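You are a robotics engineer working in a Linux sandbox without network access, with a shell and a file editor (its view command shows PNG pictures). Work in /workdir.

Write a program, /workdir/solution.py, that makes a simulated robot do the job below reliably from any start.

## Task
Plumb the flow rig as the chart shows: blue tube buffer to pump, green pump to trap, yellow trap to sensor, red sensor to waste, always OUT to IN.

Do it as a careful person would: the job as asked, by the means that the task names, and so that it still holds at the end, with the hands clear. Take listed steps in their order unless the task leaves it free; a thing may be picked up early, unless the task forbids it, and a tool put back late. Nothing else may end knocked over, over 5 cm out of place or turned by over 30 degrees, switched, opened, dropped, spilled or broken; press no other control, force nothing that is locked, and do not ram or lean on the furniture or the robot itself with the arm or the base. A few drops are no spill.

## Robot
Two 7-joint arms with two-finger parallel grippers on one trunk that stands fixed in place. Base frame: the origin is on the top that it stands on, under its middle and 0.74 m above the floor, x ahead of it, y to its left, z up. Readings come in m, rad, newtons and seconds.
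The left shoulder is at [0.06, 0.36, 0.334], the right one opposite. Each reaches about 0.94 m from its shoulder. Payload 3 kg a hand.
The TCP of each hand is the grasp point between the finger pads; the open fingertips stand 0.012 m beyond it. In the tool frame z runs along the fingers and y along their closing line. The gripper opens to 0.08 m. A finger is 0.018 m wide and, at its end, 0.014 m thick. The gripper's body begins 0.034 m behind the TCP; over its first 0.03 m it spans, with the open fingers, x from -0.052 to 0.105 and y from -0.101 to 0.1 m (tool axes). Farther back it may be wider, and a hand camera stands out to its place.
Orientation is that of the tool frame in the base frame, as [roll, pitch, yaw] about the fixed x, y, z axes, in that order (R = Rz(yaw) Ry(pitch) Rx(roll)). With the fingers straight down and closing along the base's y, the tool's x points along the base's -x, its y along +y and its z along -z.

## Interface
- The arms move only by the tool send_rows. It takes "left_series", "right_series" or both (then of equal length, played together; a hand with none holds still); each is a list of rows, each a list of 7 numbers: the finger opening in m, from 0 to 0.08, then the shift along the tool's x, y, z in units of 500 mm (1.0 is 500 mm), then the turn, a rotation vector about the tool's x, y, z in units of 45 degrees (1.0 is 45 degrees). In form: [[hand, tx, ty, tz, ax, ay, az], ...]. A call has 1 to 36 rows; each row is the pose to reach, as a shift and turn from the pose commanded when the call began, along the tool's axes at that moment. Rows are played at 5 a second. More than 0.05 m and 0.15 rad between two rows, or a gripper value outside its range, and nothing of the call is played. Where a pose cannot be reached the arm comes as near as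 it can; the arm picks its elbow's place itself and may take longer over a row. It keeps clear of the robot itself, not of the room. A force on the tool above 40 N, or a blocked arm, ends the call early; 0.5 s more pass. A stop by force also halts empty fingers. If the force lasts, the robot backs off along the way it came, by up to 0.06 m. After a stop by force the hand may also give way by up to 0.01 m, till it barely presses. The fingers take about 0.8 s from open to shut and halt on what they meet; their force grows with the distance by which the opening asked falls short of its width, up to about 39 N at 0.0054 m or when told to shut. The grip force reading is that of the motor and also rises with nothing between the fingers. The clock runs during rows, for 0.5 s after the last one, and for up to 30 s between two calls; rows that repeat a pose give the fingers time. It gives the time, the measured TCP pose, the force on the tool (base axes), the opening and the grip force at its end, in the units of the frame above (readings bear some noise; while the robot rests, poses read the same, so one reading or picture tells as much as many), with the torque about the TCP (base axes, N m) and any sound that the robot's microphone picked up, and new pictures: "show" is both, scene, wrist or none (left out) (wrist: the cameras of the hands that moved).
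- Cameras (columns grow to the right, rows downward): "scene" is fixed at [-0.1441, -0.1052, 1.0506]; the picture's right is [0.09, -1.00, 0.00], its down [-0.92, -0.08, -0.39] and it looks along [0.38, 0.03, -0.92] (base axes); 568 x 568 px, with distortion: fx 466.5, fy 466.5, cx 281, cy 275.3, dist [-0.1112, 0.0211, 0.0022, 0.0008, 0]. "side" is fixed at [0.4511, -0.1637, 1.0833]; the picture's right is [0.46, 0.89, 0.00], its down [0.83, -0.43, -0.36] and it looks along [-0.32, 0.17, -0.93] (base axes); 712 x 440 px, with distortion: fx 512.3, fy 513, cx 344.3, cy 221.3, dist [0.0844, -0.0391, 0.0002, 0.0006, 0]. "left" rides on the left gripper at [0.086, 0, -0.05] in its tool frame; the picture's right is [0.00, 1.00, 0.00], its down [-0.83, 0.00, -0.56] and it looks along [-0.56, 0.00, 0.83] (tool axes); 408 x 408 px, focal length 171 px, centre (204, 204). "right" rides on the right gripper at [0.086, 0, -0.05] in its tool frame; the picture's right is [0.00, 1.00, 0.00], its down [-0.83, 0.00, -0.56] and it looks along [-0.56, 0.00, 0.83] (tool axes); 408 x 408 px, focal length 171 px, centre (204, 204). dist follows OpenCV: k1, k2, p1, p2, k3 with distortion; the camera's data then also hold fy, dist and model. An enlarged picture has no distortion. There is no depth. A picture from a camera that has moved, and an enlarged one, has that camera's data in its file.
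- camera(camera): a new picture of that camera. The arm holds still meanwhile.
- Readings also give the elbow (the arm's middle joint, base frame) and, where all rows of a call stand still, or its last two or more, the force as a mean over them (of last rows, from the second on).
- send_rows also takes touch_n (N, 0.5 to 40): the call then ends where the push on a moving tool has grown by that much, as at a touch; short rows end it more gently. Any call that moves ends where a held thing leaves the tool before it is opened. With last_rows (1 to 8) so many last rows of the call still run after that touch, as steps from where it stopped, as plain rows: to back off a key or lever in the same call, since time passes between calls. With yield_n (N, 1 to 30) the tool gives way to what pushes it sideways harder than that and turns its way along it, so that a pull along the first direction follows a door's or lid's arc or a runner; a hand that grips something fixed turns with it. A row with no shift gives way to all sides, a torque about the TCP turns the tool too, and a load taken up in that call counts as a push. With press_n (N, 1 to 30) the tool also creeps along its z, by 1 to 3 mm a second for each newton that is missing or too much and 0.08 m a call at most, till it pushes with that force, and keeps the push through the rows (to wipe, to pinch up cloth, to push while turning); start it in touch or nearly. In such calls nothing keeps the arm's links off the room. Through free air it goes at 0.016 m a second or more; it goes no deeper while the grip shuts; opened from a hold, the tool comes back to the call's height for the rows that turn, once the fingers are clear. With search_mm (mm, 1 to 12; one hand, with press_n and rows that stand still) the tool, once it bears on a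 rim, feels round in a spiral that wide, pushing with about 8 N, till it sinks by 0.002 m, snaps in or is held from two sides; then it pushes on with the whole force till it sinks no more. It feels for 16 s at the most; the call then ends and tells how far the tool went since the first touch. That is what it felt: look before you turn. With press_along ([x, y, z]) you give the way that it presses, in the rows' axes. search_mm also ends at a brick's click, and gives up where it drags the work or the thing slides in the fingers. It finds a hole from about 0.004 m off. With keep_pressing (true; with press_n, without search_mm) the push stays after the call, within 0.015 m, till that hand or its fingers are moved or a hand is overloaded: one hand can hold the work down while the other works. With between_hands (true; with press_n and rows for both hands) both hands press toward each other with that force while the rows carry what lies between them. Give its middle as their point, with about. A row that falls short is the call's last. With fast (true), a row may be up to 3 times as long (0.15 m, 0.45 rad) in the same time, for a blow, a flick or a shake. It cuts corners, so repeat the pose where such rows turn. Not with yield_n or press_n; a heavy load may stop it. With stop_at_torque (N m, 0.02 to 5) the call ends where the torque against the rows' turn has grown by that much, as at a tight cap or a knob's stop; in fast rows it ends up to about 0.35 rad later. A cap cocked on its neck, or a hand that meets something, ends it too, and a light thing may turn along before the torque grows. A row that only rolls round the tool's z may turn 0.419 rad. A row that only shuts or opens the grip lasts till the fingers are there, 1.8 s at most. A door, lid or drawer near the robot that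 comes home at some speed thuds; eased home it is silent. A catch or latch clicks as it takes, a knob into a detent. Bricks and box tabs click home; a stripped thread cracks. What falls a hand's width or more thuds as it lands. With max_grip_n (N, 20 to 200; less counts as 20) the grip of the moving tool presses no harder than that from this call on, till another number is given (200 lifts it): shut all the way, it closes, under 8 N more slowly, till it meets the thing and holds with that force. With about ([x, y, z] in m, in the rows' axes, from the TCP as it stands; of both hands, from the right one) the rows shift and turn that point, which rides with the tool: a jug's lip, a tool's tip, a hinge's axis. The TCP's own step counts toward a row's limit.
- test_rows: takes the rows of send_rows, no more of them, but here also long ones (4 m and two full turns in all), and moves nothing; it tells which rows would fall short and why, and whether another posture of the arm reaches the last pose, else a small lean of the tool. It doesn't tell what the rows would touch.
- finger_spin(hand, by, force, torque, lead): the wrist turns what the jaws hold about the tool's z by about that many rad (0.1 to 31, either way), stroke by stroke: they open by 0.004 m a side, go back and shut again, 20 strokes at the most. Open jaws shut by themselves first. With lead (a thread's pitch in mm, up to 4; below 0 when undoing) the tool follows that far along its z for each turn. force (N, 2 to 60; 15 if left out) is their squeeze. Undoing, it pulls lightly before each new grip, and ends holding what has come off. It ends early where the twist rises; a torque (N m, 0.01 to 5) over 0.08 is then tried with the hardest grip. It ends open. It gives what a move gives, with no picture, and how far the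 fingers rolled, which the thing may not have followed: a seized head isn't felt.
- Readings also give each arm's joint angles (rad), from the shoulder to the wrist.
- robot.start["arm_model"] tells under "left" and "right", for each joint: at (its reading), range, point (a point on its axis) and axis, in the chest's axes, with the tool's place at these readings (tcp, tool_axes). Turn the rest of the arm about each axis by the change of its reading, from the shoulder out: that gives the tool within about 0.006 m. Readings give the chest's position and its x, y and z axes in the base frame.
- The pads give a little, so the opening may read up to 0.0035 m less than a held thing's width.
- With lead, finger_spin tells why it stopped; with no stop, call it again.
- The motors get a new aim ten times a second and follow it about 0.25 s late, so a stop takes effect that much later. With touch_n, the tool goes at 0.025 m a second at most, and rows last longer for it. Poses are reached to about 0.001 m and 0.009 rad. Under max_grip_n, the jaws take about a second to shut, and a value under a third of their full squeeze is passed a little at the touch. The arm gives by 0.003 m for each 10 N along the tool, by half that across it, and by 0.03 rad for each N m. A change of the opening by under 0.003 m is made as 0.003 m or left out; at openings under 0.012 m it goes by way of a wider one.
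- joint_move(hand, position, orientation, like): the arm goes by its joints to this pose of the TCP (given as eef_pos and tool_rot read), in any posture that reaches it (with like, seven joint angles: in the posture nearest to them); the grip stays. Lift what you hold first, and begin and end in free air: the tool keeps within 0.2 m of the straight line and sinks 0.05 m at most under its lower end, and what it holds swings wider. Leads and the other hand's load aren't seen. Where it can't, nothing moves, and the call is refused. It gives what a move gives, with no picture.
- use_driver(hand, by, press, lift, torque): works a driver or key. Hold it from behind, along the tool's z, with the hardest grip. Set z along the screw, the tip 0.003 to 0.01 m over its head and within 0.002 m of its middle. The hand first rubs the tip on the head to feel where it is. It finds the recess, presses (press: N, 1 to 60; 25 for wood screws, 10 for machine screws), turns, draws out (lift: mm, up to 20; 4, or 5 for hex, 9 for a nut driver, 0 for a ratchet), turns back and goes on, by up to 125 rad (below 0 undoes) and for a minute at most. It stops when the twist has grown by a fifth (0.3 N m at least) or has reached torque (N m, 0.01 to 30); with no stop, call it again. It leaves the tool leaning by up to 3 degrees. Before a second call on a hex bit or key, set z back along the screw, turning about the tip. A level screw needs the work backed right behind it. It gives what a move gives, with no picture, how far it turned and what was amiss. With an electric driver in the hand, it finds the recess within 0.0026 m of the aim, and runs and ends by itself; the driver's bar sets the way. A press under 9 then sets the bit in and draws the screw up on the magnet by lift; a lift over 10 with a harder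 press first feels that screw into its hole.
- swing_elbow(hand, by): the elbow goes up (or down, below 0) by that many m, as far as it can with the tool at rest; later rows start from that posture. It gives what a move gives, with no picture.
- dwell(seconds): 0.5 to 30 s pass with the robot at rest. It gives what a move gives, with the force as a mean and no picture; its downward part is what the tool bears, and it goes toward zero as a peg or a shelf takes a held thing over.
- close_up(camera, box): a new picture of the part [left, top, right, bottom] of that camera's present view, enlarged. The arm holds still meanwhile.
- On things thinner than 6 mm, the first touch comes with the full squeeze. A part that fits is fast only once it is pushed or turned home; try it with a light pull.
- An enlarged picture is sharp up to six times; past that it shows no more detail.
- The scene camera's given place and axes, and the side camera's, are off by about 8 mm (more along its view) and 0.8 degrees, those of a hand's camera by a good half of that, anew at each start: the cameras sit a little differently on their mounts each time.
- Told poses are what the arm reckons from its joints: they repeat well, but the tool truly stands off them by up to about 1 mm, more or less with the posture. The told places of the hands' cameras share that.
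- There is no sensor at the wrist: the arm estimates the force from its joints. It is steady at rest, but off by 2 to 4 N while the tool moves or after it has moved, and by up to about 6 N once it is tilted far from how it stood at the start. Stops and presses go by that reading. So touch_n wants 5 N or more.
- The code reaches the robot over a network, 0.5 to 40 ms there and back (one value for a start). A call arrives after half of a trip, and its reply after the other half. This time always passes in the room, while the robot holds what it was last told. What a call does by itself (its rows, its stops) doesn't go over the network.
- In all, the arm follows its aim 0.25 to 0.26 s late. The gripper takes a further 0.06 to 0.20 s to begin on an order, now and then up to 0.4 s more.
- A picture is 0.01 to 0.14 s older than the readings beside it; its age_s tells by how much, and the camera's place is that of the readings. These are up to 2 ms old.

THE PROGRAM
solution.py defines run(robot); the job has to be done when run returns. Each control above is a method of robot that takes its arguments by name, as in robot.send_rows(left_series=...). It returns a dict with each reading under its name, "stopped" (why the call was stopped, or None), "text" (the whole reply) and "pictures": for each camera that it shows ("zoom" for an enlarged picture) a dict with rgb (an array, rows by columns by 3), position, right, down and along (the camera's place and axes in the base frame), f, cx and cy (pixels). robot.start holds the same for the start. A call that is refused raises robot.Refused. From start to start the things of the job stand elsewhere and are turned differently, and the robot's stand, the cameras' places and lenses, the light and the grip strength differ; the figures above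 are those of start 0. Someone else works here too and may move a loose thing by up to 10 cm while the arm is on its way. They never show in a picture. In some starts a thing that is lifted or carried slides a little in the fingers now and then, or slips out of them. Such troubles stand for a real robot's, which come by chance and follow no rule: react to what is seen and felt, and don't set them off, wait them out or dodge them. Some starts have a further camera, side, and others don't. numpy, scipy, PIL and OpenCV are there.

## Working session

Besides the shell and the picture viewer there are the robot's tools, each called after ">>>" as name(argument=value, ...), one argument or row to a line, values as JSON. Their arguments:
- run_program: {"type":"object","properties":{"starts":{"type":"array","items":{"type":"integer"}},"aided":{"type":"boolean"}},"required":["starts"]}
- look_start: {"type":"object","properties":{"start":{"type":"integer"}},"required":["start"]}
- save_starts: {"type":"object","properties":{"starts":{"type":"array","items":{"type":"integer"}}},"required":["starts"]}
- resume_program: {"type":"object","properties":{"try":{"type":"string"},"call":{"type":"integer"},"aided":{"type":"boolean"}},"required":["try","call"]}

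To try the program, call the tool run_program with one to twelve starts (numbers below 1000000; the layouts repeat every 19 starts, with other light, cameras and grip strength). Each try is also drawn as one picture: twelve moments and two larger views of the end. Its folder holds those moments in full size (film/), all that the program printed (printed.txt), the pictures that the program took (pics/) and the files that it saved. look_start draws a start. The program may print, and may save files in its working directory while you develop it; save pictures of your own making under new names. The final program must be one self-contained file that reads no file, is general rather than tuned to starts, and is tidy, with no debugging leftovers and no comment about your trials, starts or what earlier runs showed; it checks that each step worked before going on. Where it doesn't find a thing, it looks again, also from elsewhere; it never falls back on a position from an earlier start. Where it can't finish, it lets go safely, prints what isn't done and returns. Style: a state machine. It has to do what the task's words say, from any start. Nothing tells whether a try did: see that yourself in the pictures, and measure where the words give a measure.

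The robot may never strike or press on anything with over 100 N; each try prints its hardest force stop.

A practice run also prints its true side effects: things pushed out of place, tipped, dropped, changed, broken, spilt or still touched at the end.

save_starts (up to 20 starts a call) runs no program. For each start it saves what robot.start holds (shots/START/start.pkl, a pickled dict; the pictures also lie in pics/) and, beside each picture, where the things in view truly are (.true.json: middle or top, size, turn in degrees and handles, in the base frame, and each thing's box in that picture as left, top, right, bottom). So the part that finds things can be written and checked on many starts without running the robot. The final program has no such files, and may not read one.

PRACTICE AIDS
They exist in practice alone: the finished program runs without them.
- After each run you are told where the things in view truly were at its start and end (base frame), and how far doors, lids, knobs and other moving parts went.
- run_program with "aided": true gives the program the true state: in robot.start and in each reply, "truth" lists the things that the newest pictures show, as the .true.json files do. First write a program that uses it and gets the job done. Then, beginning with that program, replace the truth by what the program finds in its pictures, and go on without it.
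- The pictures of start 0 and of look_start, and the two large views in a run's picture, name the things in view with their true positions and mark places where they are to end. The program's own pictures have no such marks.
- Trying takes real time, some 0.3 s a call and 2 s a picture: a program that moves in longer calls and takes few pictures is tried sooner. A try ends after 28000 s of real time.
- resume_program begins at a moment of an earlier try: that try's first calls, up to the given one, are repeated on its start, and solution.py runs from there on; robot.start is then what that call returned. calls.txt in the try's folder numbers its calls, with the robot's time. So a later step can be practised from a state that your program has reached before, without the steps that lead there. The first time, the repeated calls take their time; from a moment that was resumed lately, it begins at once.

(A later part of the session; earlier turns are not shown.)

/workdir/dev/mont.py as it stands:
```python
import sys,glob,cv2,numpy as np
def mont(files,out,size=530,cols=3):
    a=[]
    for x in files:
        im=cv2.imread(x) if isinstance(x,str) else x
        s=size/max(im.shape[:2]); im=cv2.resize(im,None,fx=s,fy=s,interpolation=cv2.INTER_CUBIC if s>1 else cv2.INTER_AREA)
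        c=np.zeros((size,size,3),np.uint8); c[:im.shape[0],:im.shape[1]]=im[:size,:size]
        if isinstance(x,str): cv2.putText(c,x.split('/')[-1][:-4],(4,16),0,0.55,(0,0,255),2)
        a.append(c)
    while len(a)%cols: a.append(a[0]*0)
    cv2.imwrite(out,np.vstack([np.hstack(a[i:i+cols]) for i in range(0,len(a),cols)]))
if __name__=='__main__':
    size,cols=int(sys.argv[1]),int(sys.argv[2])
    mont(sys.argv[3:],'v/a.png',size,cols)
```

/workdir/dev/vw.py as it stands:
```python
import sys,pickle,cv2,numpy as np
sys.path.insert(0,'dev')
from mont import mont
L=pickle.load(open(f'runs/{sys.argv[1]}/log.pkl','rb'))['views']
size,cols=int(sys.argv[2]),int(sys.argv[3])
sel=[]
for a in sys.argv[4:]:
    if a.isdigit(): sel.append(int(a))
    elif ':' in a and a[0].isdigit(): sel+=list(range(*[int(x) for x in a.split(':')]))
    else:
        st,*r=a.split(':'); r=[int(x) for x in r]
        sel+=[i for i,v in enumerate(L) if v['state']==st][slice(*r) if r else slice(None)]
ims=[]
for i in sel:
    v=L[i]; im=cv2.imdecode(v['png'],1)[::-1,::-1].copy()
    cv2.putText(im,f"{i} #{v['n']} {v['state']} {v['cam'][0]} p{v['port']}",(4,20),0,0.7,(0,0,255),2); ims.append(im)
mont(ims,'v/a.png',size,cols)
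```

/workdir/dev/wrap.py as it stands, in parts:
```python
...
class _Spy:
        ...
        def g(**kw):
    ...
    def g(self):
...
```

View /workdir/runs/043_start2011/film.png

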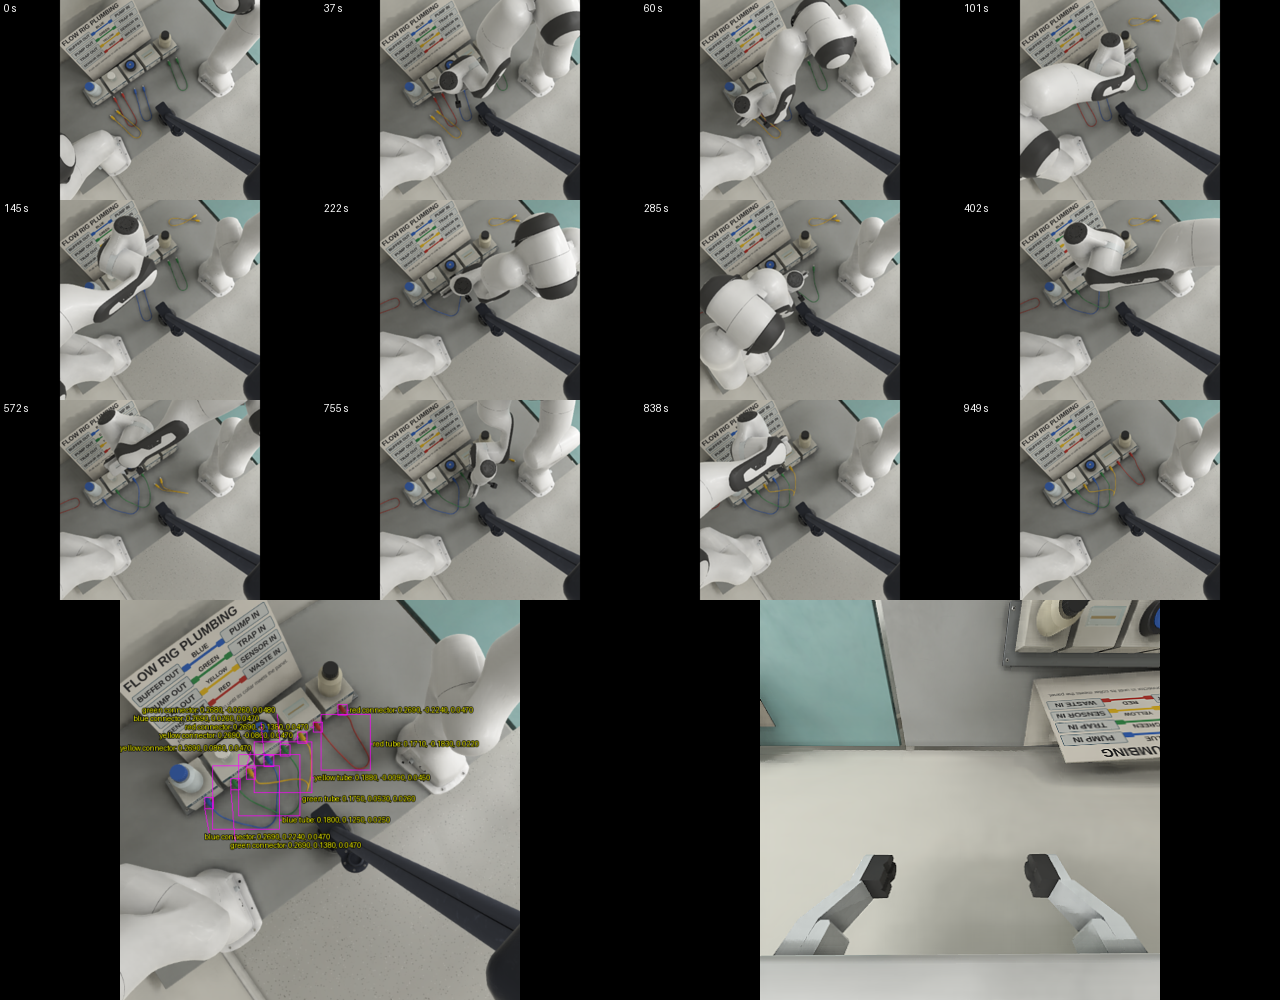

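```bash
cd /workdir; for s in 2011 2001 2007 2004; do python3 dev/sum.py 043_start$s | cut -c1-250; done; grep -h -B2 -A3 "passed its limit\|was blocked" runs/043_start200[137]/dev.txt | cut -c1-300
```

```text
#40 y:TRAPO r v11 c(176,242,6 h13 p0 q95) c(182,200,7 h16 p-3 q94) G(y6 t-0 s-7 $3.5) w11.6 STOW
#116 r:WASTI l v16 c(250,176,6 h-7 p0 q93) c(245,127,6 h-6 p0 q93) G(y14 t18 s-7 $2.0) w11.6 STOW
#154 b:BUFFO r v21 c(224,57,6 h-20 p0 q93) c(207,10,6 h-20 p0 q93) G(y-20 t26 s-7 $0.2 plug) w11.6 aim25 P <snap@176>
#185 b:PUMPI r v27 c(205,28,6 h-56 p0 q91) G(y-36 t18 s-7 $0.5 plug) w11.6 aim31 P <snap@209>
#222 g:TRAPI l v33 c(230,-243,6 h-16 p0 q92) c(244,-195,6 h-16 p0 q91) G(y-16 t22 s-7 $1.7 plug) w11.6 L(199,-30,21 y0 t12)->205,-30
#254 g:TRAPI r v38 c(212,-32,6 h14 p0 q93) G(y14 t13 s-7 $0.0 plug) w11.6 aim42 P <snap@278>
#284 g:PUMPO r v44 c(186,-66,6 h-64 p0 q92) G(y-64 t13 s-11 $1.0 plug) w11.6 aim48 P <snap@314>
#327 y:TRAPO r v50 c(401,-509,8 h-85 p-11 q93) c(364,-507,6 h-133 p0 q93) G(y-113 t13 s5 $2.6) w11.6 FETCH L(210,-74,27 y0 t13)->206,-75
#363 y:TRAPO r v55 c(208,-56,9 h15 p-12 q89) c(209,-78,9 h8 p-14 q89) G(y14 t-15 s-80 $5.8) w3.0 L(154,15,18 y31 t-15)->206,25
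#397 y:TRAPO r v60 c(224,13,8 h-29 p-6 q90) c(224,40,6 h-2 p0 q82) G(y30 t-15 s-102 $7.0) w3.0 L(98,-118,16 y45 t-15)->170,-44
#429 y:TRAPO l v65 c(176,-59,6 h15 p0 q94) c(187,-95,6 h-19 p0 q93) G(y-29 t13 s-7 $0.4 plug) w11.6 aim69 P <snap@453>
#462 y:SENSI l v71 c(233,-36,8 h-28 p10 q88) G(y-48 t-28 s-100 $6.0) w2.6 L(162,9,28 y-48 t-28) !the tube is caught [RECOVER] [UNPLUG] <pop@497> L(198,-60,16 y-0 t24)->206,-60
#516 y:TRAPO r v76 c(204,-54,6 h45 p0 q92) G(y35 t13 s-7 $0.2 plug) w11.6 aim80 P <snap@540>
#551 y:SENSI l v82 c(132,-172,7 h-81 p-3 q93) G(y-81 t7 s-7 $0.7 plug) w11.6 aim86 P <snap@575>
#585 r:WASTI l v88 c(387,529,6 h77 p0 q94) c(414,510,10 h95 p-24 q93) G(y95 t-0 s-7 $0.1 plug) w11.6 FETCH aim92 P <snap@616>
#622 r:SENSO l v94 c(239,-137,6 h20 p0 q93) G(y-0 t18 s-7 $0.5 plug) w11.6 aim98 P <snap@646> [INSPECT] [FINISH]

#40 y:TRAPO r v11 c(158,194,6 h33 p0 q93) c(186,153,6 h31 p0 q93) G(y31 t-0 s-7 $1.1) w11.8 STOW
#74 r:WASTI l v16 c(233,65,6 h-45 p0 q91) c(193,48,8 h-86 p6 q90) G(y-15 t13 s-7 $0.7) w11.8 STOW
#112 b:BUFFO r v21 c(180,-80,6 h1 p0 q93) c(181,-130,6 h2 p0 q93) G(y-9 t22 s-11 $1.3 plug) w11.8 !the held thing left the tool; th [RECOVER]
#138 b:BUFFO r v26 c(204,0,6 h18 p0 q94) G(y28 t26 s-7 $0.6 plug) w11.8 aim30 P <snap@161>
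#170 b:PUMPI r v32 c(198,81,6 h-47 p0 q89) G(y-37 t13 s-7 $0.6 plug) w11.8 aim36 P <snap@194>
#207 g:TRAPI l v38 c(229,-180,6 h-33 p0 q90) c(256,-138,6 h-33 p0 q89) G(y-13 t30 s-7 $2.5 plug) w12.2 L(201,-30,22 y-0 t20)->206,-30
#242 g:TRAPI r v43 c(208,-29,6 h3 p0 q93) G(y3 t13 s-7 $0.0 plug) w11.8 aim47 P <snap@266>
#272 g:PUMPO r v49 c(222,-76,6 h-82 p0 q94) G(y-27 t13 s-77 $5.0) w3.2 L(163,-16,32 y0 t3)->221,-32
#303 g:PUMPO r v54 c(190,-71,6 h-92 p0 q93) G(y-52 t13 s-1 $4.5) w11.8 L(205,-30,16 y0 t13)->206,-30
#334 g:PUMPO r v59 c(250,-15,6 h-43 p0 q89) G(y-1 t-0 s-93 $6.7) w2.9 L(140,-1,31 y-30 t-10)->222,-22
#362 g:PUMPO r v64 c(201,-63,6 h-70 p0 q93) G(y-40 t18 s5 $5.3) w12.0 L(209,-45,16 y0 t18)->206,-45
#393 g:PUMPO r v69 c(206,-44,7 h-51 p-3 q90) G(y-21 t13 s-7 $0.8 plug) w11.8 aim73 P <snap@417>
#430 y:TRAPO r v75 c(410,-510,9 h-87 p-17 q93) c(559,-464,6 h-44 p0 q89) G(y-34 t13 s-7 $0.7 plug) w11.8 FETCH aim79 P <snap@459>
#469 y:SENSI l v81 c(152,-139,8 h-76 p-9 q92) G(y-76 t7 s-7 $0.6 plug) w11.8 aim85 P <snap@493>
#503 r:WASTI l v87 c(400,519,6 h75 p0 q92) c(417,504,9 h104 p-15 q91) G(y114 t7 s-11 $0.4 plug) w11.5 FETCH aim91 L(203,-165,18 y0 t18)->221,-165
#538 r:WASTI l v92 c(231,-109,6 h-2 p0 q93) c(219,-165,10 h3 p-22 q90) G(y3 t7 s-7 $0.2 plug) w11.8 aim96 P <snap@563>
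#569 r:SENSO l v98 c(244,-103,6 h24 p0 q91) G(y24 t26 s-11 $1.9 plug) w11.5 aim102 P <snap@593> [INSPECT] [FINISH]

#40 y:TRAPO r v11 c(216,185,6 h-5 p0 q93) c(211,135,6 h-5 p0 q93) G(y-5 t7 s-7 $0.0) w11.7 STOW
#74 r:WASTI l v16 c(218,77,6 h30 p0 q92) c(242,34,6 h30 p0 q92) G(y20 t26 s-7 $0.3 plug) w11.9 STOW
#113 b:BUFFO r v21 c(154,-46,6 h31 p0 q93) c(180,-88,6 h31 p0 q92) G(y31 t-0 s-7 $1.7) w12.1 L(213,90,14 y-0 t-0)->220,90
#135 b:BUFFO r v25 c(222,91,6 h8 p0 q94) G(y8 t26 s-7 $0.5 plug) w11.9 aim29 P aim30 None L(214,165,29 y-0 t26)->220,165
#172 b:BUFFO r v32 c(214,166,6 h1 p0 q94) c(183,36,6 h-38 p0 q91) G(y1 t26 s-7 $0.1 plug) w11.7 aim36 P <snap@194>
#200 b:PUMPI r v38 c(185,44,6 h-58 p0 q92) G(y-38 t13 s-7 $0.9 plug) w12.1 aim42 P <snap@224>
#237 g:TRAPI l v44 c(221,-280,7 h-23 p-3 q91) c(240,-234,6 h-22 p0 q90) G(y-22 t13 s-16 $3.3) w11.7 L(189,-30,16 y-1 t13)->205,-30
#270 g:TRAPI r v49 c(209,-31,6 h15 p0 q94) G(y15 t13 s-7 $0.0 plug) w11.9 aim53 P <snap@294>
#300 g:PUMPO r v55 c(179,-67,6 h-66 p0 q92) G(y-46 t13 s-7 $0.9 plug) w12.1 aim59 P <snap@330>
#343 y:TRAPO r v61 c(384,-522,6 h-85 p0 q93) c(415,-508,10 h-98 p-18 q93) G(y-98 t7 s-7 $0.0 plug) w11.9 FETCH aim65 P <snap@372>
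#385 y:SENSI l v67 c(205,-135,6 h-62 p0 q91) G(y-32 t13 s-7 $0.7 plug) w11.9 aim71 P <snap@409>
#419 r:WASTI l v73 c(336,522,6 h100 p0 q94) c(415,508,10 h99 p-24 q93) G(y99 t-0 s-7 $0.1 plug) w11.9 FETCH aim77 P <snap@450>
#456 r:SENSO l v79 c(256,-111,6 h19 p0 q92) G(y16 t13 s-58 $4.5) w3.3 L(147,-135,20 y0 t13)->204,-135
#484 r:SENSO l v84 c(223,-101,6 h41 p0 q90) G(y31 t18 s-11 $0.5 plug) w11.4 aim88 P <snap@508> [INSPECT] [RESEAT] [INSPECT] [FINISH]

#40 y:TRAPO r v11 c(126,166,8 h-2 p-6 q92) c(124,118,7 h-2 p-5 q92) G(y-2 t-28 s-11 $1.3) w11.6 STOW
#74 r:WASTI l v16 c(172,42,6 h-38 p0 q91) c(202,81,6 h-38 p0 q91) G(y-38 t13 s-7 $0.0) w11.4 STOW !it found no way there; nothing m [RECOVER]
#103 r:WASTI l v21 c(207,-112,6 h37 p0 q91) c(252,-200,9 h10 p-12 q91) G(y-0 t18 s-11 $1.2 plug) w11.2 STOW
#141 b:BUFFO r v26 c(195,-22,6 h33 p0 q93) c(222,-64,6 h33 p0 q92) G(y33 t22 s-11 $0.2 plug) w11.4 aim30 P <snap@163>
#172 b:PUMPI r v32 c(210,24,6 h-56 p0 q91) G(y-36 t18 s-7 $0.5 plug) w11.8 aim36 P <snap@196>
#209 g:TRAPI l v38 c(184,-194,6 h-9 p0 q93) c(176,-243,6 h-9 p0 q93) G(y-9 t-15 s-7 $1.9) w11.6 L(197,-29,17 y-0 t-15)->205,-30
#241 g:TRAPI r v43 c(208,-30,6 h13 p0 q93) G(y13 t13 s-7 $0.0 plug) w11.6 aim47 P <snap@265>
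#271 g:PUMPO r v49 c(172,-66,6 h-68 p0 q92) G(y-58 t13 s-7 $0.8 plug) w11.6 aim53 P <snap@299>
#312 y:TRAPO r v55 c(413,-524,6 h-100 p0 q94) c(587,-478,6 h-41 p0 q88) G(y-21 t13 s-7 $1.3 plug) w11.4 FETCH aim59 P <snap@341>
#351 y:SENSI l v61 c(204,-127,6 h-59 p0 q92) G(y-39 t18 s-7 $0.8 plug) w11.6 aim65 P <snap@375>
#385 r:WASTI l v67 c(393,532,7 h81 p-3 q94) c(416,514,10 h106 p-23 q93) G(y106 t-0 s-11 $0.2 plug) w11.6 FETCH aim71 P <snap@416>
#422 r:SENSO l v73 c(233,-125,6 h24 p0 q94) G(y4 t22 s-7 $0.5 plug) w11.8 aim77 P <snap@446> [INSPECT] [FINISH]
PRESS blue tube in BUFFER OUT right
    #160 212.9 send r ['press_n'] p [0.2601 0.2235 0.059 ] [ 1.8 26.8 -0.5] F [-0.8, 0.1, 1.0] w 0.012 q [-1.2 -0.8  2.5  2.  -0.   0.4  1.5] ey -0.0951 the right tool went since the first touch: [0.0044, -0.0005, 0.0035] | stopped in row 3 (right hand): it sank and bears again, or is held from two 
    #161 214.8 send r ['press_n'] p [0.2658 0.2236 0.0568] [ 2.4 31.2 -1.2] F [-3.6, 0.0, 0.6] w 0.0122 q [-1.1 -0.8  2.4  2.  -0.1  0.4  1.5] ey -0.091 heard: snap | stops so far: 1, the hardest at 40 N | stopped in row 8 (right hand): the force on the tool passed its limit at 40 N (the readings ar
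    #162 216.2 send r  p [0.2654 0.2239 0.057 ] [ 2.4 31.2 -1.2] F [-3.4, 2.6, 1.1] w 0.0318 q [-1.1 -0.8  2.4  2.  -0.1  0.4  1.5] ey -0.091 stops so far: 1, the hardest at 40 N
    #163 217.9 send r  p [0.2455 0.2233 0.077 ] [ 2.4 31.2 -1.2] F [-0.1, -0.2, 0.6] w 0.0322 q [-1.  -0.8  2.4  2.  -0.1  0.4  1.5] ey -0.1041 stops so far: 1, the hardest at 40 N
CHOOSE_PORT blue tube in BUFFER OUT right
--
PRESS blue tube in BUFFER OUT right
    #134 193.2 send r ['press_n'] p [0.2549 0.2232 0.0591] [ 0.5 39.6 -0.3] F [-13.6, -1.4, 2.6] w 0.0121 q [ 2.   0.8 -0.7  2.  -0.5  0.5  1.9] ey -0.094 the right tool went since the first touch: [0.0058, -0.0009, 0.0043]
    #135 195.1 send r ['press_n'] p [0.2624 0.2237 0.057 ] [ 0.7 44.1 -0.1] F [-3.5, -1.6, 0.5] w 0.012 q [ 2.1  0.8 -0.7  2.  -0.5  0.5  2. ] ey -0.0902 right hand out of reach, approached as far as the arm can: row 7 (row 7: the arm would meet the robot's body; short by 0.0 m and 0.017 rad) | the 
    #136 196.2 send r  p [0.2622 0.2237 0.0566] [ 0.7 44.1 -0.1] F [-3.9, -1.2, -2.6] w 0.032 q [ 2.1  0.8 -0.7  2.  -0.5  0.5  2. ] ey -0.0902 the right forearm leant on something, up to 4 N | stops so far: 1
    #137 196.9 send r  p [0.2623 0.2237 0.0566] [ 0.7 44.1 -0.1] F [-3.9, -1.4, -2.6] w 0.032 q [ 2.1  0.8 -0.7  2.  -0.5  0.5  2. ] ey -0.0902 stops so far: 2 | stopped in row 1 (right hand): the arm was blocked (arm near the robot's body); the commanded pose is now the measured one
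  SETBACK stopped in row 1 (right hand): the arm was blocked (arm near the robot's body); the commanded pose is now the measured one
RECOVER blue tube in BUFFER OUT right
    #138 197.8 send r  p [0.2622 0.2237 0.0566] [ 0.7 44.1 -0.1] F [-4.0, -1.4, -2.5] w 0.032 q [ 2.1  0.8 -0.7  2.  -0.5  0.5  2. ] ey -0.0902 stops so far: 2
    #139 198.4 send r  p [0.2623 0.2237 0.0566] [ 0.7 44.1 -0.1] F [-4.0, -1.4, -2.6] w 0.032 q [ 2.1  0.8 -0.7  2.  -0.5  0.5  2. ] ey -0.0902 stops so far: 3 | stopped in row 1 (right hand): the arm was blocked (arm near the robot's body); the commanded pose is now the measured one
    #140 200.0 send r  p [0.2418 0.2236 0.0565] [ 0.7 44.1 -0.1] F [-0.4, -2.3, -2.2] w 0.032 q [ 2.1  0.8 -0.7  2.  -0.6  0.5  2.1] ey -0.095 stops so far: 3
CHOOSE_PORT blue tube in BUFFER OUT right
SEEK blue tube in PUMP IN right
--
    #329 470.1 send r  p [ 0.2464 -0.0255  0.0537] [ 0.  15.2 -0.2] F [-1.3, -1.7, 1.2] w 0.0121 q [-1.1 -0.4  2.4  2.8  0.4  0.   1. ] ey -0.1821 
PRESS green tube in PUMP OUT right
    #330 479.6 send r ['press_n'] p [ 0.263  -0.026   0.0534] [-1.1 12.6  1. ] F [-2.1, -1.6, 0.1] w 0.0121 q [-1.2 -0.3  2.5  2.8  0.4  0.   0.9] ey -0.185 the right tool went since the first touch: [0.01, 0.0003, -0.0002] | heard: snap | stops so far: 1, the hardest at 40 N | stopped in row 3 (rig
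    #331 481.1 send r  p [ 0.263  -0.026   0.0533] [-1.1 12.6  1. ] F [-2.1, -1.3, -0.2] w 0.0319 q [-1.2 -0.3  2.5  2.8  0.4  0.   0.9] ey -0.185 stops so far: 1, the hardest at 40 N
    #332 482.7 send r  p [ 0.2496 -0.0263  0.076 ] [-1.1 12.6  1. ] F [0.7, -1.7, -0.6] w 0.0319 q [-0.9 -0.3  2.2  2.8  0.3  0.1  1. ] ey -0.21 stops so far: 1, the hardest at 40 N
CHOOSE_PORT green tube in PUMP OUT right
```

```bash
cd /workdir && cat dev/sh.py | head -30; python3 dev/sh.py 043_start2001 118 130 | cut -c1-330; python3 dev/sh.py 043_start2003 118 136 | cut -c1-300; python3 dev/sh.py 043_start2004 84 100 | cut -c1-300
```

```text
import sys,re
f=f'runs/{sys.argv[1]}/dev.txt'; a=int(sys.argv[2]); b=int(sys.argv[3]); mode=sys.argv[4] if len(sys.argv)>4 else ''
n=0;st=''
for l in open(f):
    l=l.rstrip(); m=re.match(r'\s+#(\d+)',l)
    if m: n=int(m[1])
    if l and not l.startswith(" "): st=l.split()[0]
    if not a<=n<=b: continue
    if 'cpu' in l or l.startswith(('CHOOSE_','HOVER','SURVEY')): continue
    if m and 'view' in l and st not in('AIM','SEEK','HOVER'): continue
    if m and 'view' not in l and st in('SEEK','SURVEY','INSPECT','FIND_THE_RIG') and 'short' not in l and 'stopped' not in l and 'heard' not in l and 'f' not in mode: continue
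    if 'test no' in l and 't' not in mode: continue
    l=re.sub(r' +',' ',l).replace('hand out of reach, approached as far as the arm can','SHORT').replace('the commanded pose is now the measured one','').replace(' tube in','').replace("(the readings are from after the stop)",'').replace('send ','').replace("['touch_n']",'T').replace("['press_n']",'P').replace('tool went since the first touch','went')
    l=re.sub(r'(stops so far|hardest press)[^|]*','',l); l=re.sub(r' ey \S+','',l); l=l if 'q' in mode else re.sub(r' q \[[^]]*\]','',l)
    print(l[:250])
 conn [ 0.18 -0.0802 0.0065] 1 0 0.93
 conn [ 0.1807 -0.1301 0.0065] 2 0 0.93
 true [0.179, -0.079, 0.007] 1.0 0
 true [0.18, -0.129, 0.007] 1.0 0
 grip [ 0.1695 -0.0804 0.0158] [-9. 22. -0.] spot -0.011 open 0.024 cost 1.3 plug side [0. 0.]
 #124 163.5 r p [ 0.1545 -0.0775 0.0532] [-9.1 22.2 0.2] F [-0.9, 1.1, 1.2] w 0.0246
 #125 view 24
 fit blue [-0. 0.4 -0. ] -0.3 0.86
TAKE blue BUFFER OUT right
 #126 166.1 r T p [ 0.1691 -0.08 0.0151] [-9.1 22.1 0.1] F [0.1, 1.0, 1.2] w 0.0246
 #127 167.2 r p [ 0.1696 -0.0804 0.0152] [-9.2 21.7 0.3] F [0.3, 0.6, 0.2] w 0.0118
 #128 168.6 r p [ 0.1606 -0.0781 0.0395] [-9.1 22.1 0.1] F [0.3, 0.8, 0.4] w 0.0118
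CARRY blue BUFFER OUT right
 #130 170.7 r p [0.2136 0.0375 0.076 ] [-0.1 8.1 -0. ] F [0.0, -0.5, 0.8] w 0.0 stopped in row 8 (right hand): the held thing left the tool; 
 SETBACK stopped in row 8 (right hand): the held thing left the tool; 
RECOVER blue BUFFER OUT right
 conn [ 0.2499 -0.051 0.0065] -15 0 0.93
 conn [ 0.263 -0.0027 0.0065] -15 0 0.92
 true [0.262, -0.002, 0.007] -15.0 0
 true [0.249, -0.05, 0.007] -15.0 0
 grip [0.2529 0.0001 0.0162] [-5. 30. 0.] spot -0.011 open 0.024 cost 0.88 plug side [0. 0.]
 #124 164.1 r p [0.2326 0.0023 0.0508] [-5.2 29.9 0.1] F [-2.7, -2.7, -0.3] w 0.0242
 #125 view 24
 fit blue [-1.2 0.1 -0. ] -0.7 0.83
TAKE blue BUFFER OUT right
 #126 166.7 r T p [ 0.2528 -0.0006 0.016 ] [-5.2 29.9 -0. ] F [-2.3, -1.6, -1.0] w 0.0242
 #127 167.8 r p [ 0.2528 -0.0006 0.016 ] [-5.2 29.9 -0. ] F [-2.5, -1.4, -0.8] w 0.0116
 #128 169.2 r p [0.2411 0.0005 0.0368] [-5.2 29.9 -0. ] F [-2.2, -1.4, -1.3] w 0.0116
CARRY blue BUFFER OUT right
 #130 172.5 r p [0.2356 0.2241 0.055 ] [-0.1 31.9 0. ] F [-1.2, -1.7, -0.3] w 0.0116
AIM blue BUFFER OUT right
 #131 view 25
 held (array([-0. , 0. , -1.3]), -6) true (array([ 0.5, -0.1, -1.8]), -8)
 #133 175.9 r p [0.2427 0.2235 0.0548] [-0.1 39.8 -0.1] F [-3.0, -1.3, -1.0] w 0.0116
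PRESS blue BUFFER OUT right
 #134 193.2 r P p [0.2549 0.2232 0.0591] [ 0.5 39.6 -0.3] F [-13.6, -1.4, 2.6] w 0.0121 the right went: [0.0058, -0.0009, 0.0043]
 #135 195.1 r P p [0.2624 0.2237 0.057 ] [ 0.7 44.1 -0.1] F [-3.5, -1.6, 0.5] w 0.012 right SHORT: row 7 (row 7: the arm would meet the robot's body; short by 0.0 m and 0.017 rad) | the right forearm leant on something, up to 24 N | heard: snap | | s
 #136 196.2 r p [0.2622 0.2237 0.0566] [ 0.7 44.1 -0.1] F [-3.9, -1.2, -2.6] w 0.032 the right forearm leant on something, up to 4 N | 
 #86 105.0 l p [0.1591 0.0521 0.0538] [-37.7 12.7 0. ] F [1.8, -0.4, -0.7] w 0.0207
 #87 view 19
 fit red [ 0.7 -0.8 -0. ] -0.7 0.84
TAKE red WASTE IN left
 #88 107.4 l T p [0.1656 0.0457 0.0156] [-37.8 13.1 0. ] F [0.6, -0.4, -1.7] w 0.0207
 #89 108.5 l p [0.1656 0.0457 0.0156] [-37.8 13.1 0. ] F [0.5, -0.5, -1.6] w 0.0114
 #90 109.8 l p [0.1616 0.0487 0.0405] [-37.8 13.1 0. ] F [0.4, -0.4, -2.7] w 0.0114
STOW red WASTE IN left
 #93 115.3 l p [0.2706 0.0501 0.3599] [-0.3 -5.1 -0.1] F [0.8, -1.1, -2.9] w 0.0114
 SETBACK it found no way there; nothing moved
RECOVER red WASTE IN left
 #94 122.5 l p [ 0.2408 -0.2002 0.1207] [ 0.4 10. -0.1] F [1.2, -0.4, 0.1] w 0.0114
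 #95 127.1 l T p [ 0.2416 -0.201 0.0321] [ 0.6 10.5 -0.3] F [-0.2, 0.6, -1.6] w 0.0114 stopped in row 20 (left hand): the force on the tool changed by as much as was asked; the commanded pose now lies on the row's line, as far along as the tool got
 #96 128.2 l p [ 0.2416 -0.201 0.0321] [ 0.6 10.5 -0.3] F [0.1, 0.2, -2.3] w 0.0244
 #97 129.7 l p [ 0.241 -0.2011 0.0622] [ 0.6 10.5 -0.3] F [0.8, -1.3, -2.2] w 0.0244
SEEK red WASTE IN left
```

```bash
cd /workdir && python3 dev/vw.py 043_start2001 500 3 20 21 24 25 26 27
```

```text
(no output)
```

View /workdir/v/a.png

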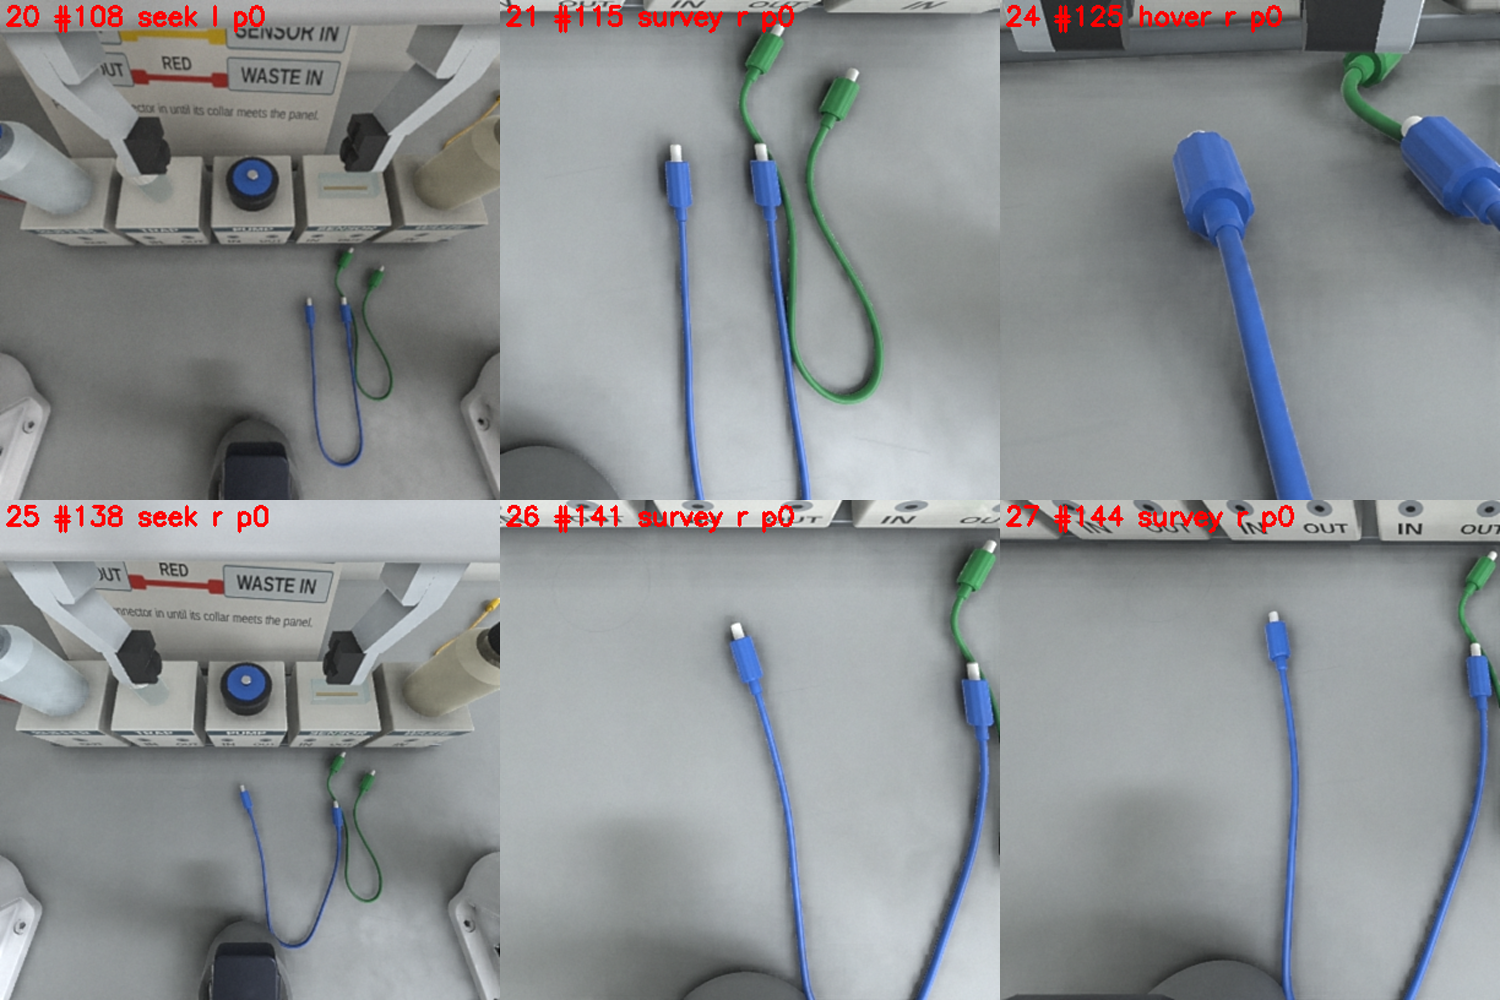

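```bash
cd /workdir && python3 - <<'E'
import glob,re
for f in sorted(glob.glob('runs/03*/dev.txt')+glob.glob('runs/04*/dev.txt')):
    st=''
    for l in open(f):
        if l[0]!=' ': st=l.strip()
        if 'leant' in l:
            print(f.split('/')[1],st,'|',l.strip()[:80],re.search(r'the \w+ [\w ]+ leant[^|]*',l)[0])
print()
import numpy as np
rows=[]
for f in sorted(glob.glob('runs/03[3-9]*/dev.txt')+glob.glob('runs/04*/dev.txt')):
    st='';prev='';g='';held=''
    for l in open(f):
        if l[0]!=' ': st=l.strip(); first=True
        if l.startswith('  grip'): g=re.findall(r'-?\d+\.?\d*',l)
        if 'held' in l[:12]: held=l.strip()
        if l.lstrip().startswith('#') and ' p [' in l:
            if st.startswith('PRESS') and 'press_n' in l and first:
                first=False
                v=[float(x) for x in re.findall(r'-?\d+\.?\d*',prev.split(' p ')[1])[:6]]
                rows.append((' '.join(st.split()[4:6]),v[4],'snap' in l,float(g[4]),float(g[6]),f.split('/')[1],held))
            prev=l
for p in sorted(set(r[0] for r in rows)):
    R=[r for r in rows if r[0]==p]
    print(p,len(R),'first press ok',sum(r[2] for r in R),np.percentile([r[1] for r in R],[0,10,50,90,100]))
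for r in rows:
    if r[1]>33 or not r[2]: print(r)
E
```

```text
031_start44 CARRY blue tube in BUFFER OUT right | #70 62.6 send r  p [0.2353 0.2224 0.0675] [-9.  22.  23.5] F [-1.3, -1.9, 0.7] w the right forearm leant on something, up to 18 N 
031_start44 RECOVER blue tube in BUFFER OUT right | #71 63.6 send r  p [0.2356 0.2223 0.0788] [-9.  22.  23.5] F [-2.7, -1.6, -0.5]  the right forearm leant on something, up to 18 N 
031_start44 RECOVER blue tube in BUFFER OUT right | #72 65.0 send r  p [0.2266 0.2228 0.0811] [-9.  22.  23.5] F [-1.7, -0.8, 0.4] w the right forearm leant on something, up to 16 N 
031_start49 TAKE yellow tube in TRAP OUT right | #505 531.8 send r ['touch_n'] p [0.1147 0.144  0.0151] [97.1 13.1  0.1] F [0.1,  the right forearm leant on something, up to 7 N 
036_start2 SEEK blue tube in BUFFER OUT left | #105 138.3 send l  p [0.4348 0.4746 0.2159] [36.3  7.6  3.4] F [0.8, 0.6, 0.3] w the left forearm leant on something, up to 56 N 
036_start2 SEEK blue tube in BUFFER OUT left | #109 143.6 send l  p [0.4466 0.4706 0.251 ] [28.   5.8  3.3] F [-1.6, 1.3, 0.1]  the left forearm leant on something, up to 87 N 
036_start2 SEEK blue tube in BUFFER OUT left | #113 149.9 send l  p [0.4548 0.4674 0.2795] [19.4  4.   2.7] F [-0.4, 0.2, 1.1]  the left forearm leant on something, up to 83 N 
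036_start2 SEEK blue tube in BUFFER OUT left | #117 156.5 send l  p [0.4538 0.4635 0.2963] [8.6 2.  1.9] F [-1.2, 0.6, 0.0] w 0 the left forearm leant on something, up to 89 N 
036_start2 SEEK blue tube in BUFFER OUT left | #121 160.0 send l  p [0.4419 0.461  0.2921] [0.7 0.2 0.3] F [-0.5, 0.8, 0.4] w 0 the left forearm leant on something, up to 16 N 
036_start2 SEEK blue tube in BUFFER OUT left | #125 163.2 send l  p [0.4423 0.4602 0.2929] [ 0.1 -0.1 -0. ] F [0.5, 0.3, 0.8] w the left forearm leant on something, up to 34 N 
036_start2 RECOVER blue tube in BUFFER OUT left | #126 164.2 send l  p [0.442  0.4601 0.2924] [ 0.1 -0.1 -0. ] F [0.2, 0.1, 0.6] w the left forearm leant on something, up to 11 N 
036_start2 RECOVER blue tube in BUFFER OUT left | #127 165.0 send l  p [0.4426 0.461  0.2941] [ 0.2 -0.  -0. ] F [0.2, 0.8, 0.4] w the left forearm leant on something, up to 31 N 
036_start2 RECOVER blue tube in BUFFER OUT left | #128 166.3 send l  p [0.4425 0.4598 0.3226] [ 0.2 -0.  -0.1] F [0.0, -0.8, 0.1]  the left forearm leant on something, up to 11 N 
036_start6 LAY_OUT green tube in TRAP IN right | #290 355.2 send r ['touch_n'] p [ 0.2156 -0.0449  0.0211] [-0.1 19.8  0.3] F [-0 the right forearm leant on something, up to 5 N 
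043_start2000 PRESS blue tube in BUFFER OUT right | #183 231.2 send r ['press_n'] p [0.2661 0.2242 0.058 ] [ 0.8 31.5 -0.7] F [-2.9, the right forearm leant on something, up to 53 N 
043_start2000 PRESS blue tube in BUFFER OUT right | #184 233.1 send r  p [0.266  0.2244 0.0582] [ 0.7 31.4 -0.6] F [-1.4, 0.7, -0.1] the right forearm leant on something, up to 13 N 
043_start2000 PRESS blue tube in BUFFER OUT right | #185 235.2 send r  p [0.2454 0.224  0.0786] [ 1.2 31.4 -0.6] F [-0.3, -0.7, -1.4 the right forearm leant on something, up to 12 N 
043_start2003 PRESS blue tube in BUFFER OUT right | #135 195.1 send r ['press_n'] p [0.2624 0.2237 0.057 ] [ 0.7 44.1 -0.1] F [-3.5, the right forearm leant on something, up to 24 N 
043_start2003 PRESS blue tube in BUFFER OUT right | #136 196.2 send r  p [0.2622 0.2237 0.0566] [ 0.7 44.1 -0.1] F [-3.9, -1.2, -2.6 the right forearm leant on something, up to 4 N 

BUFFER OUT 50 first press ok 43 [23.7  25.67 27.9  30.4  40.  ]
PUMP IN 48 first press ok 48 [11.  14.7 15.3 24.  35.1]
PUMP OUT 46 first press ok 46 [ 8.7  14.7  15.2  20.35 27.6 ]
SENSOR IN 45 first press ok 45 [-2.    9.48 16.6  29.52 34.4 ]
SENSOR OUT 48 first press ok 45 [ 8.9  13.94 18.3  27.99 33.8 ]
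TRAP IN 47 first press ok 44 [ 9.2  13.28 15.   17.3  27.7 ]
TRAP OUT 48 first press ok 46 [ 3.1   9.17 15.3  28.05 30.3 ]
WASTE IN 47 first press ok 46 [19.6  20.34 24.1  28.04 31.  ]
('BUFFER OUT', 36.2, True, 30.0, -0.007, '035_start1', 'held (array([ 3.1, -0.8, -0.4]), -2) true (array([ 1.1,  0.2, -0.2]), -3)')
('BUFFER OUT', 34.9, True, 22.0, -0.007, '036_start2', 'held (array([ 0.2,  0.8, -0.1]), -6) true (array([ 0.5,  0.3, -0.3]), -5)')
('PUMP IN', 35.1, True, 22.0, -0.007, '036_start2', 'held (array([-3.1,  0.8, -1.8]), -2) true (array([-1.7, -0.2, -0.3]), 4)')
('BUFFER OUT', 24.5, False, 22.0, -0.011, '036_start6', 'held (array([-0.7,  1. , -2.5]), 2) true (array([ 0.7,  1.2, -3. ]), 2)')
('BUFFER OUT', 27.9, False, 22.0, -0.011, '036_start6', 'held (array([-1.8,  0.4, -7. ]), 4) true (array([-12. ,   0. ,  -1.7]), 7)')
('SENSOR OUT', 33.8, True, 7.0, -0.007, '036_start6', 'held (array([ 3. , -0. , -1.7]), 0) true (array([-0. , -0.8, -0.8]), 4)')
('TRAP IN', 14.7, False, 13.0, -0.011, '037_start14', 'held (array([ 0.1, -0. ,  0.4]), 2) true (array([ 0.7, -0.9, -0.3]), 3)')
('SENSOR IN', 34.4, True, 30.0, -0.007, '037_start14', 'held (array([ 0. ,  0.4, -0.4]), 4) true (array([-0.8,  1.1, -0.5]), 4)')
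('SENSOR OUT', 11.9, False, 13.0, -0.007, '037_start14', 'held (array([3.4, 0.1, 0.3]), 2) true (array([ 3.3,  0.2, -0.5]), 2)')
('WASTE IN', 25.3, False, 7.0, -0.011, '038_start15', 'held (array([ 2.8,  0.1, -1. ]), 6) true (array([ 0.7,  0. , -0.4]), 5)')
('SENSOR OUT', 14.7, False, 13.0, -0.011, '038_start4', 'held (array([ 0.2, -0. ,  0.4]), 2) true (array([-0.4, -1.2,  0.6]), 2)')
('SENSOR OUT', 13.1, False, 13.0, -0.011, '038_start4', 'held (array([-7.3,  0.4,  0.4]), 1) true (array([-9.7,  0.2,  0.3]), 0)')
('TRAP IN', 14.8, False, 13.0, -0.007, '038_start7', 'held (array([0., 0., 0.]), 2) true (array([-1.3,  0.2,  0.7]), 2)')
('TRAP OUT', 26.5, False, 13.0, -0.007, '038_start7', 'held (array([ 0.3, -0. ,  0.7]), -4) true (array([0.5, 0.3, 0.8]), -3)')
('BUFFER OUT', 40.0, True, 30.0, -0.011, '038_start8', 'held (array([-0. ,  0.8, -0.9]), -6) true (array([-0.7, -0.1, -2.2]), -10)')
('TRAP OUT', 14.1, False, 13.0, -0.007, '042_start37', 'held (array([-0.1, -0.4,  0.8]), 6) true (array([-0.3,  0.9,  0.4]), 5)')
('PUMP IN', 33.4, True, 26.0, -0.007, '042_start56', 'held (array([ 0.2, -0. ,  0.3]), -4) true (array([-1.6, -0.5,  1.2]), 0)')
('BUFFER OUT', 27.8, False, 26.0, -0.007, '042_start87', 'held (array([ 0.1, -0. ,  0.4]), 2) true (array([-0.7,  0.4,  0.5]), 2)')
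('BUFFER OUT', 27.9, False, 26.0, -0.007, '043_start2000', 'held (array([0.1, 0.8, 0.4]), 2) true (array([ 0.3, -0.3,  0.6]), 2)')
('BUFFER OUT', 27.8, False, 26.0, -0.007, '043_start2001', 'held (array([ 0.1, -0.4,  0.4]), 2) true (array([-0.4, -0.1,  0.7]), 3)')
('BUFFER OUT', 39.8, False, 30.0, -0.011, '043_start2003', 'held (array([-0. ,  0. , -1.3]), -6) true (array([ 0.5, -0.1, -1.8]), -8)')
('BUFFER OUT', 28.0, False, 26.0, -0.007, '043_start2007', 'held (array([0.1, 0.8, 0.8]), 2) true (array([-0.9, -0.1,  0.2]), 2)')
('TRAP IN', 15.3, False, 13.0, -0.007, '043_start2008', 'held (array([0., 0., 0.]), 2) true (array([-0.5, -0.1,  0.1]), 2)')
```

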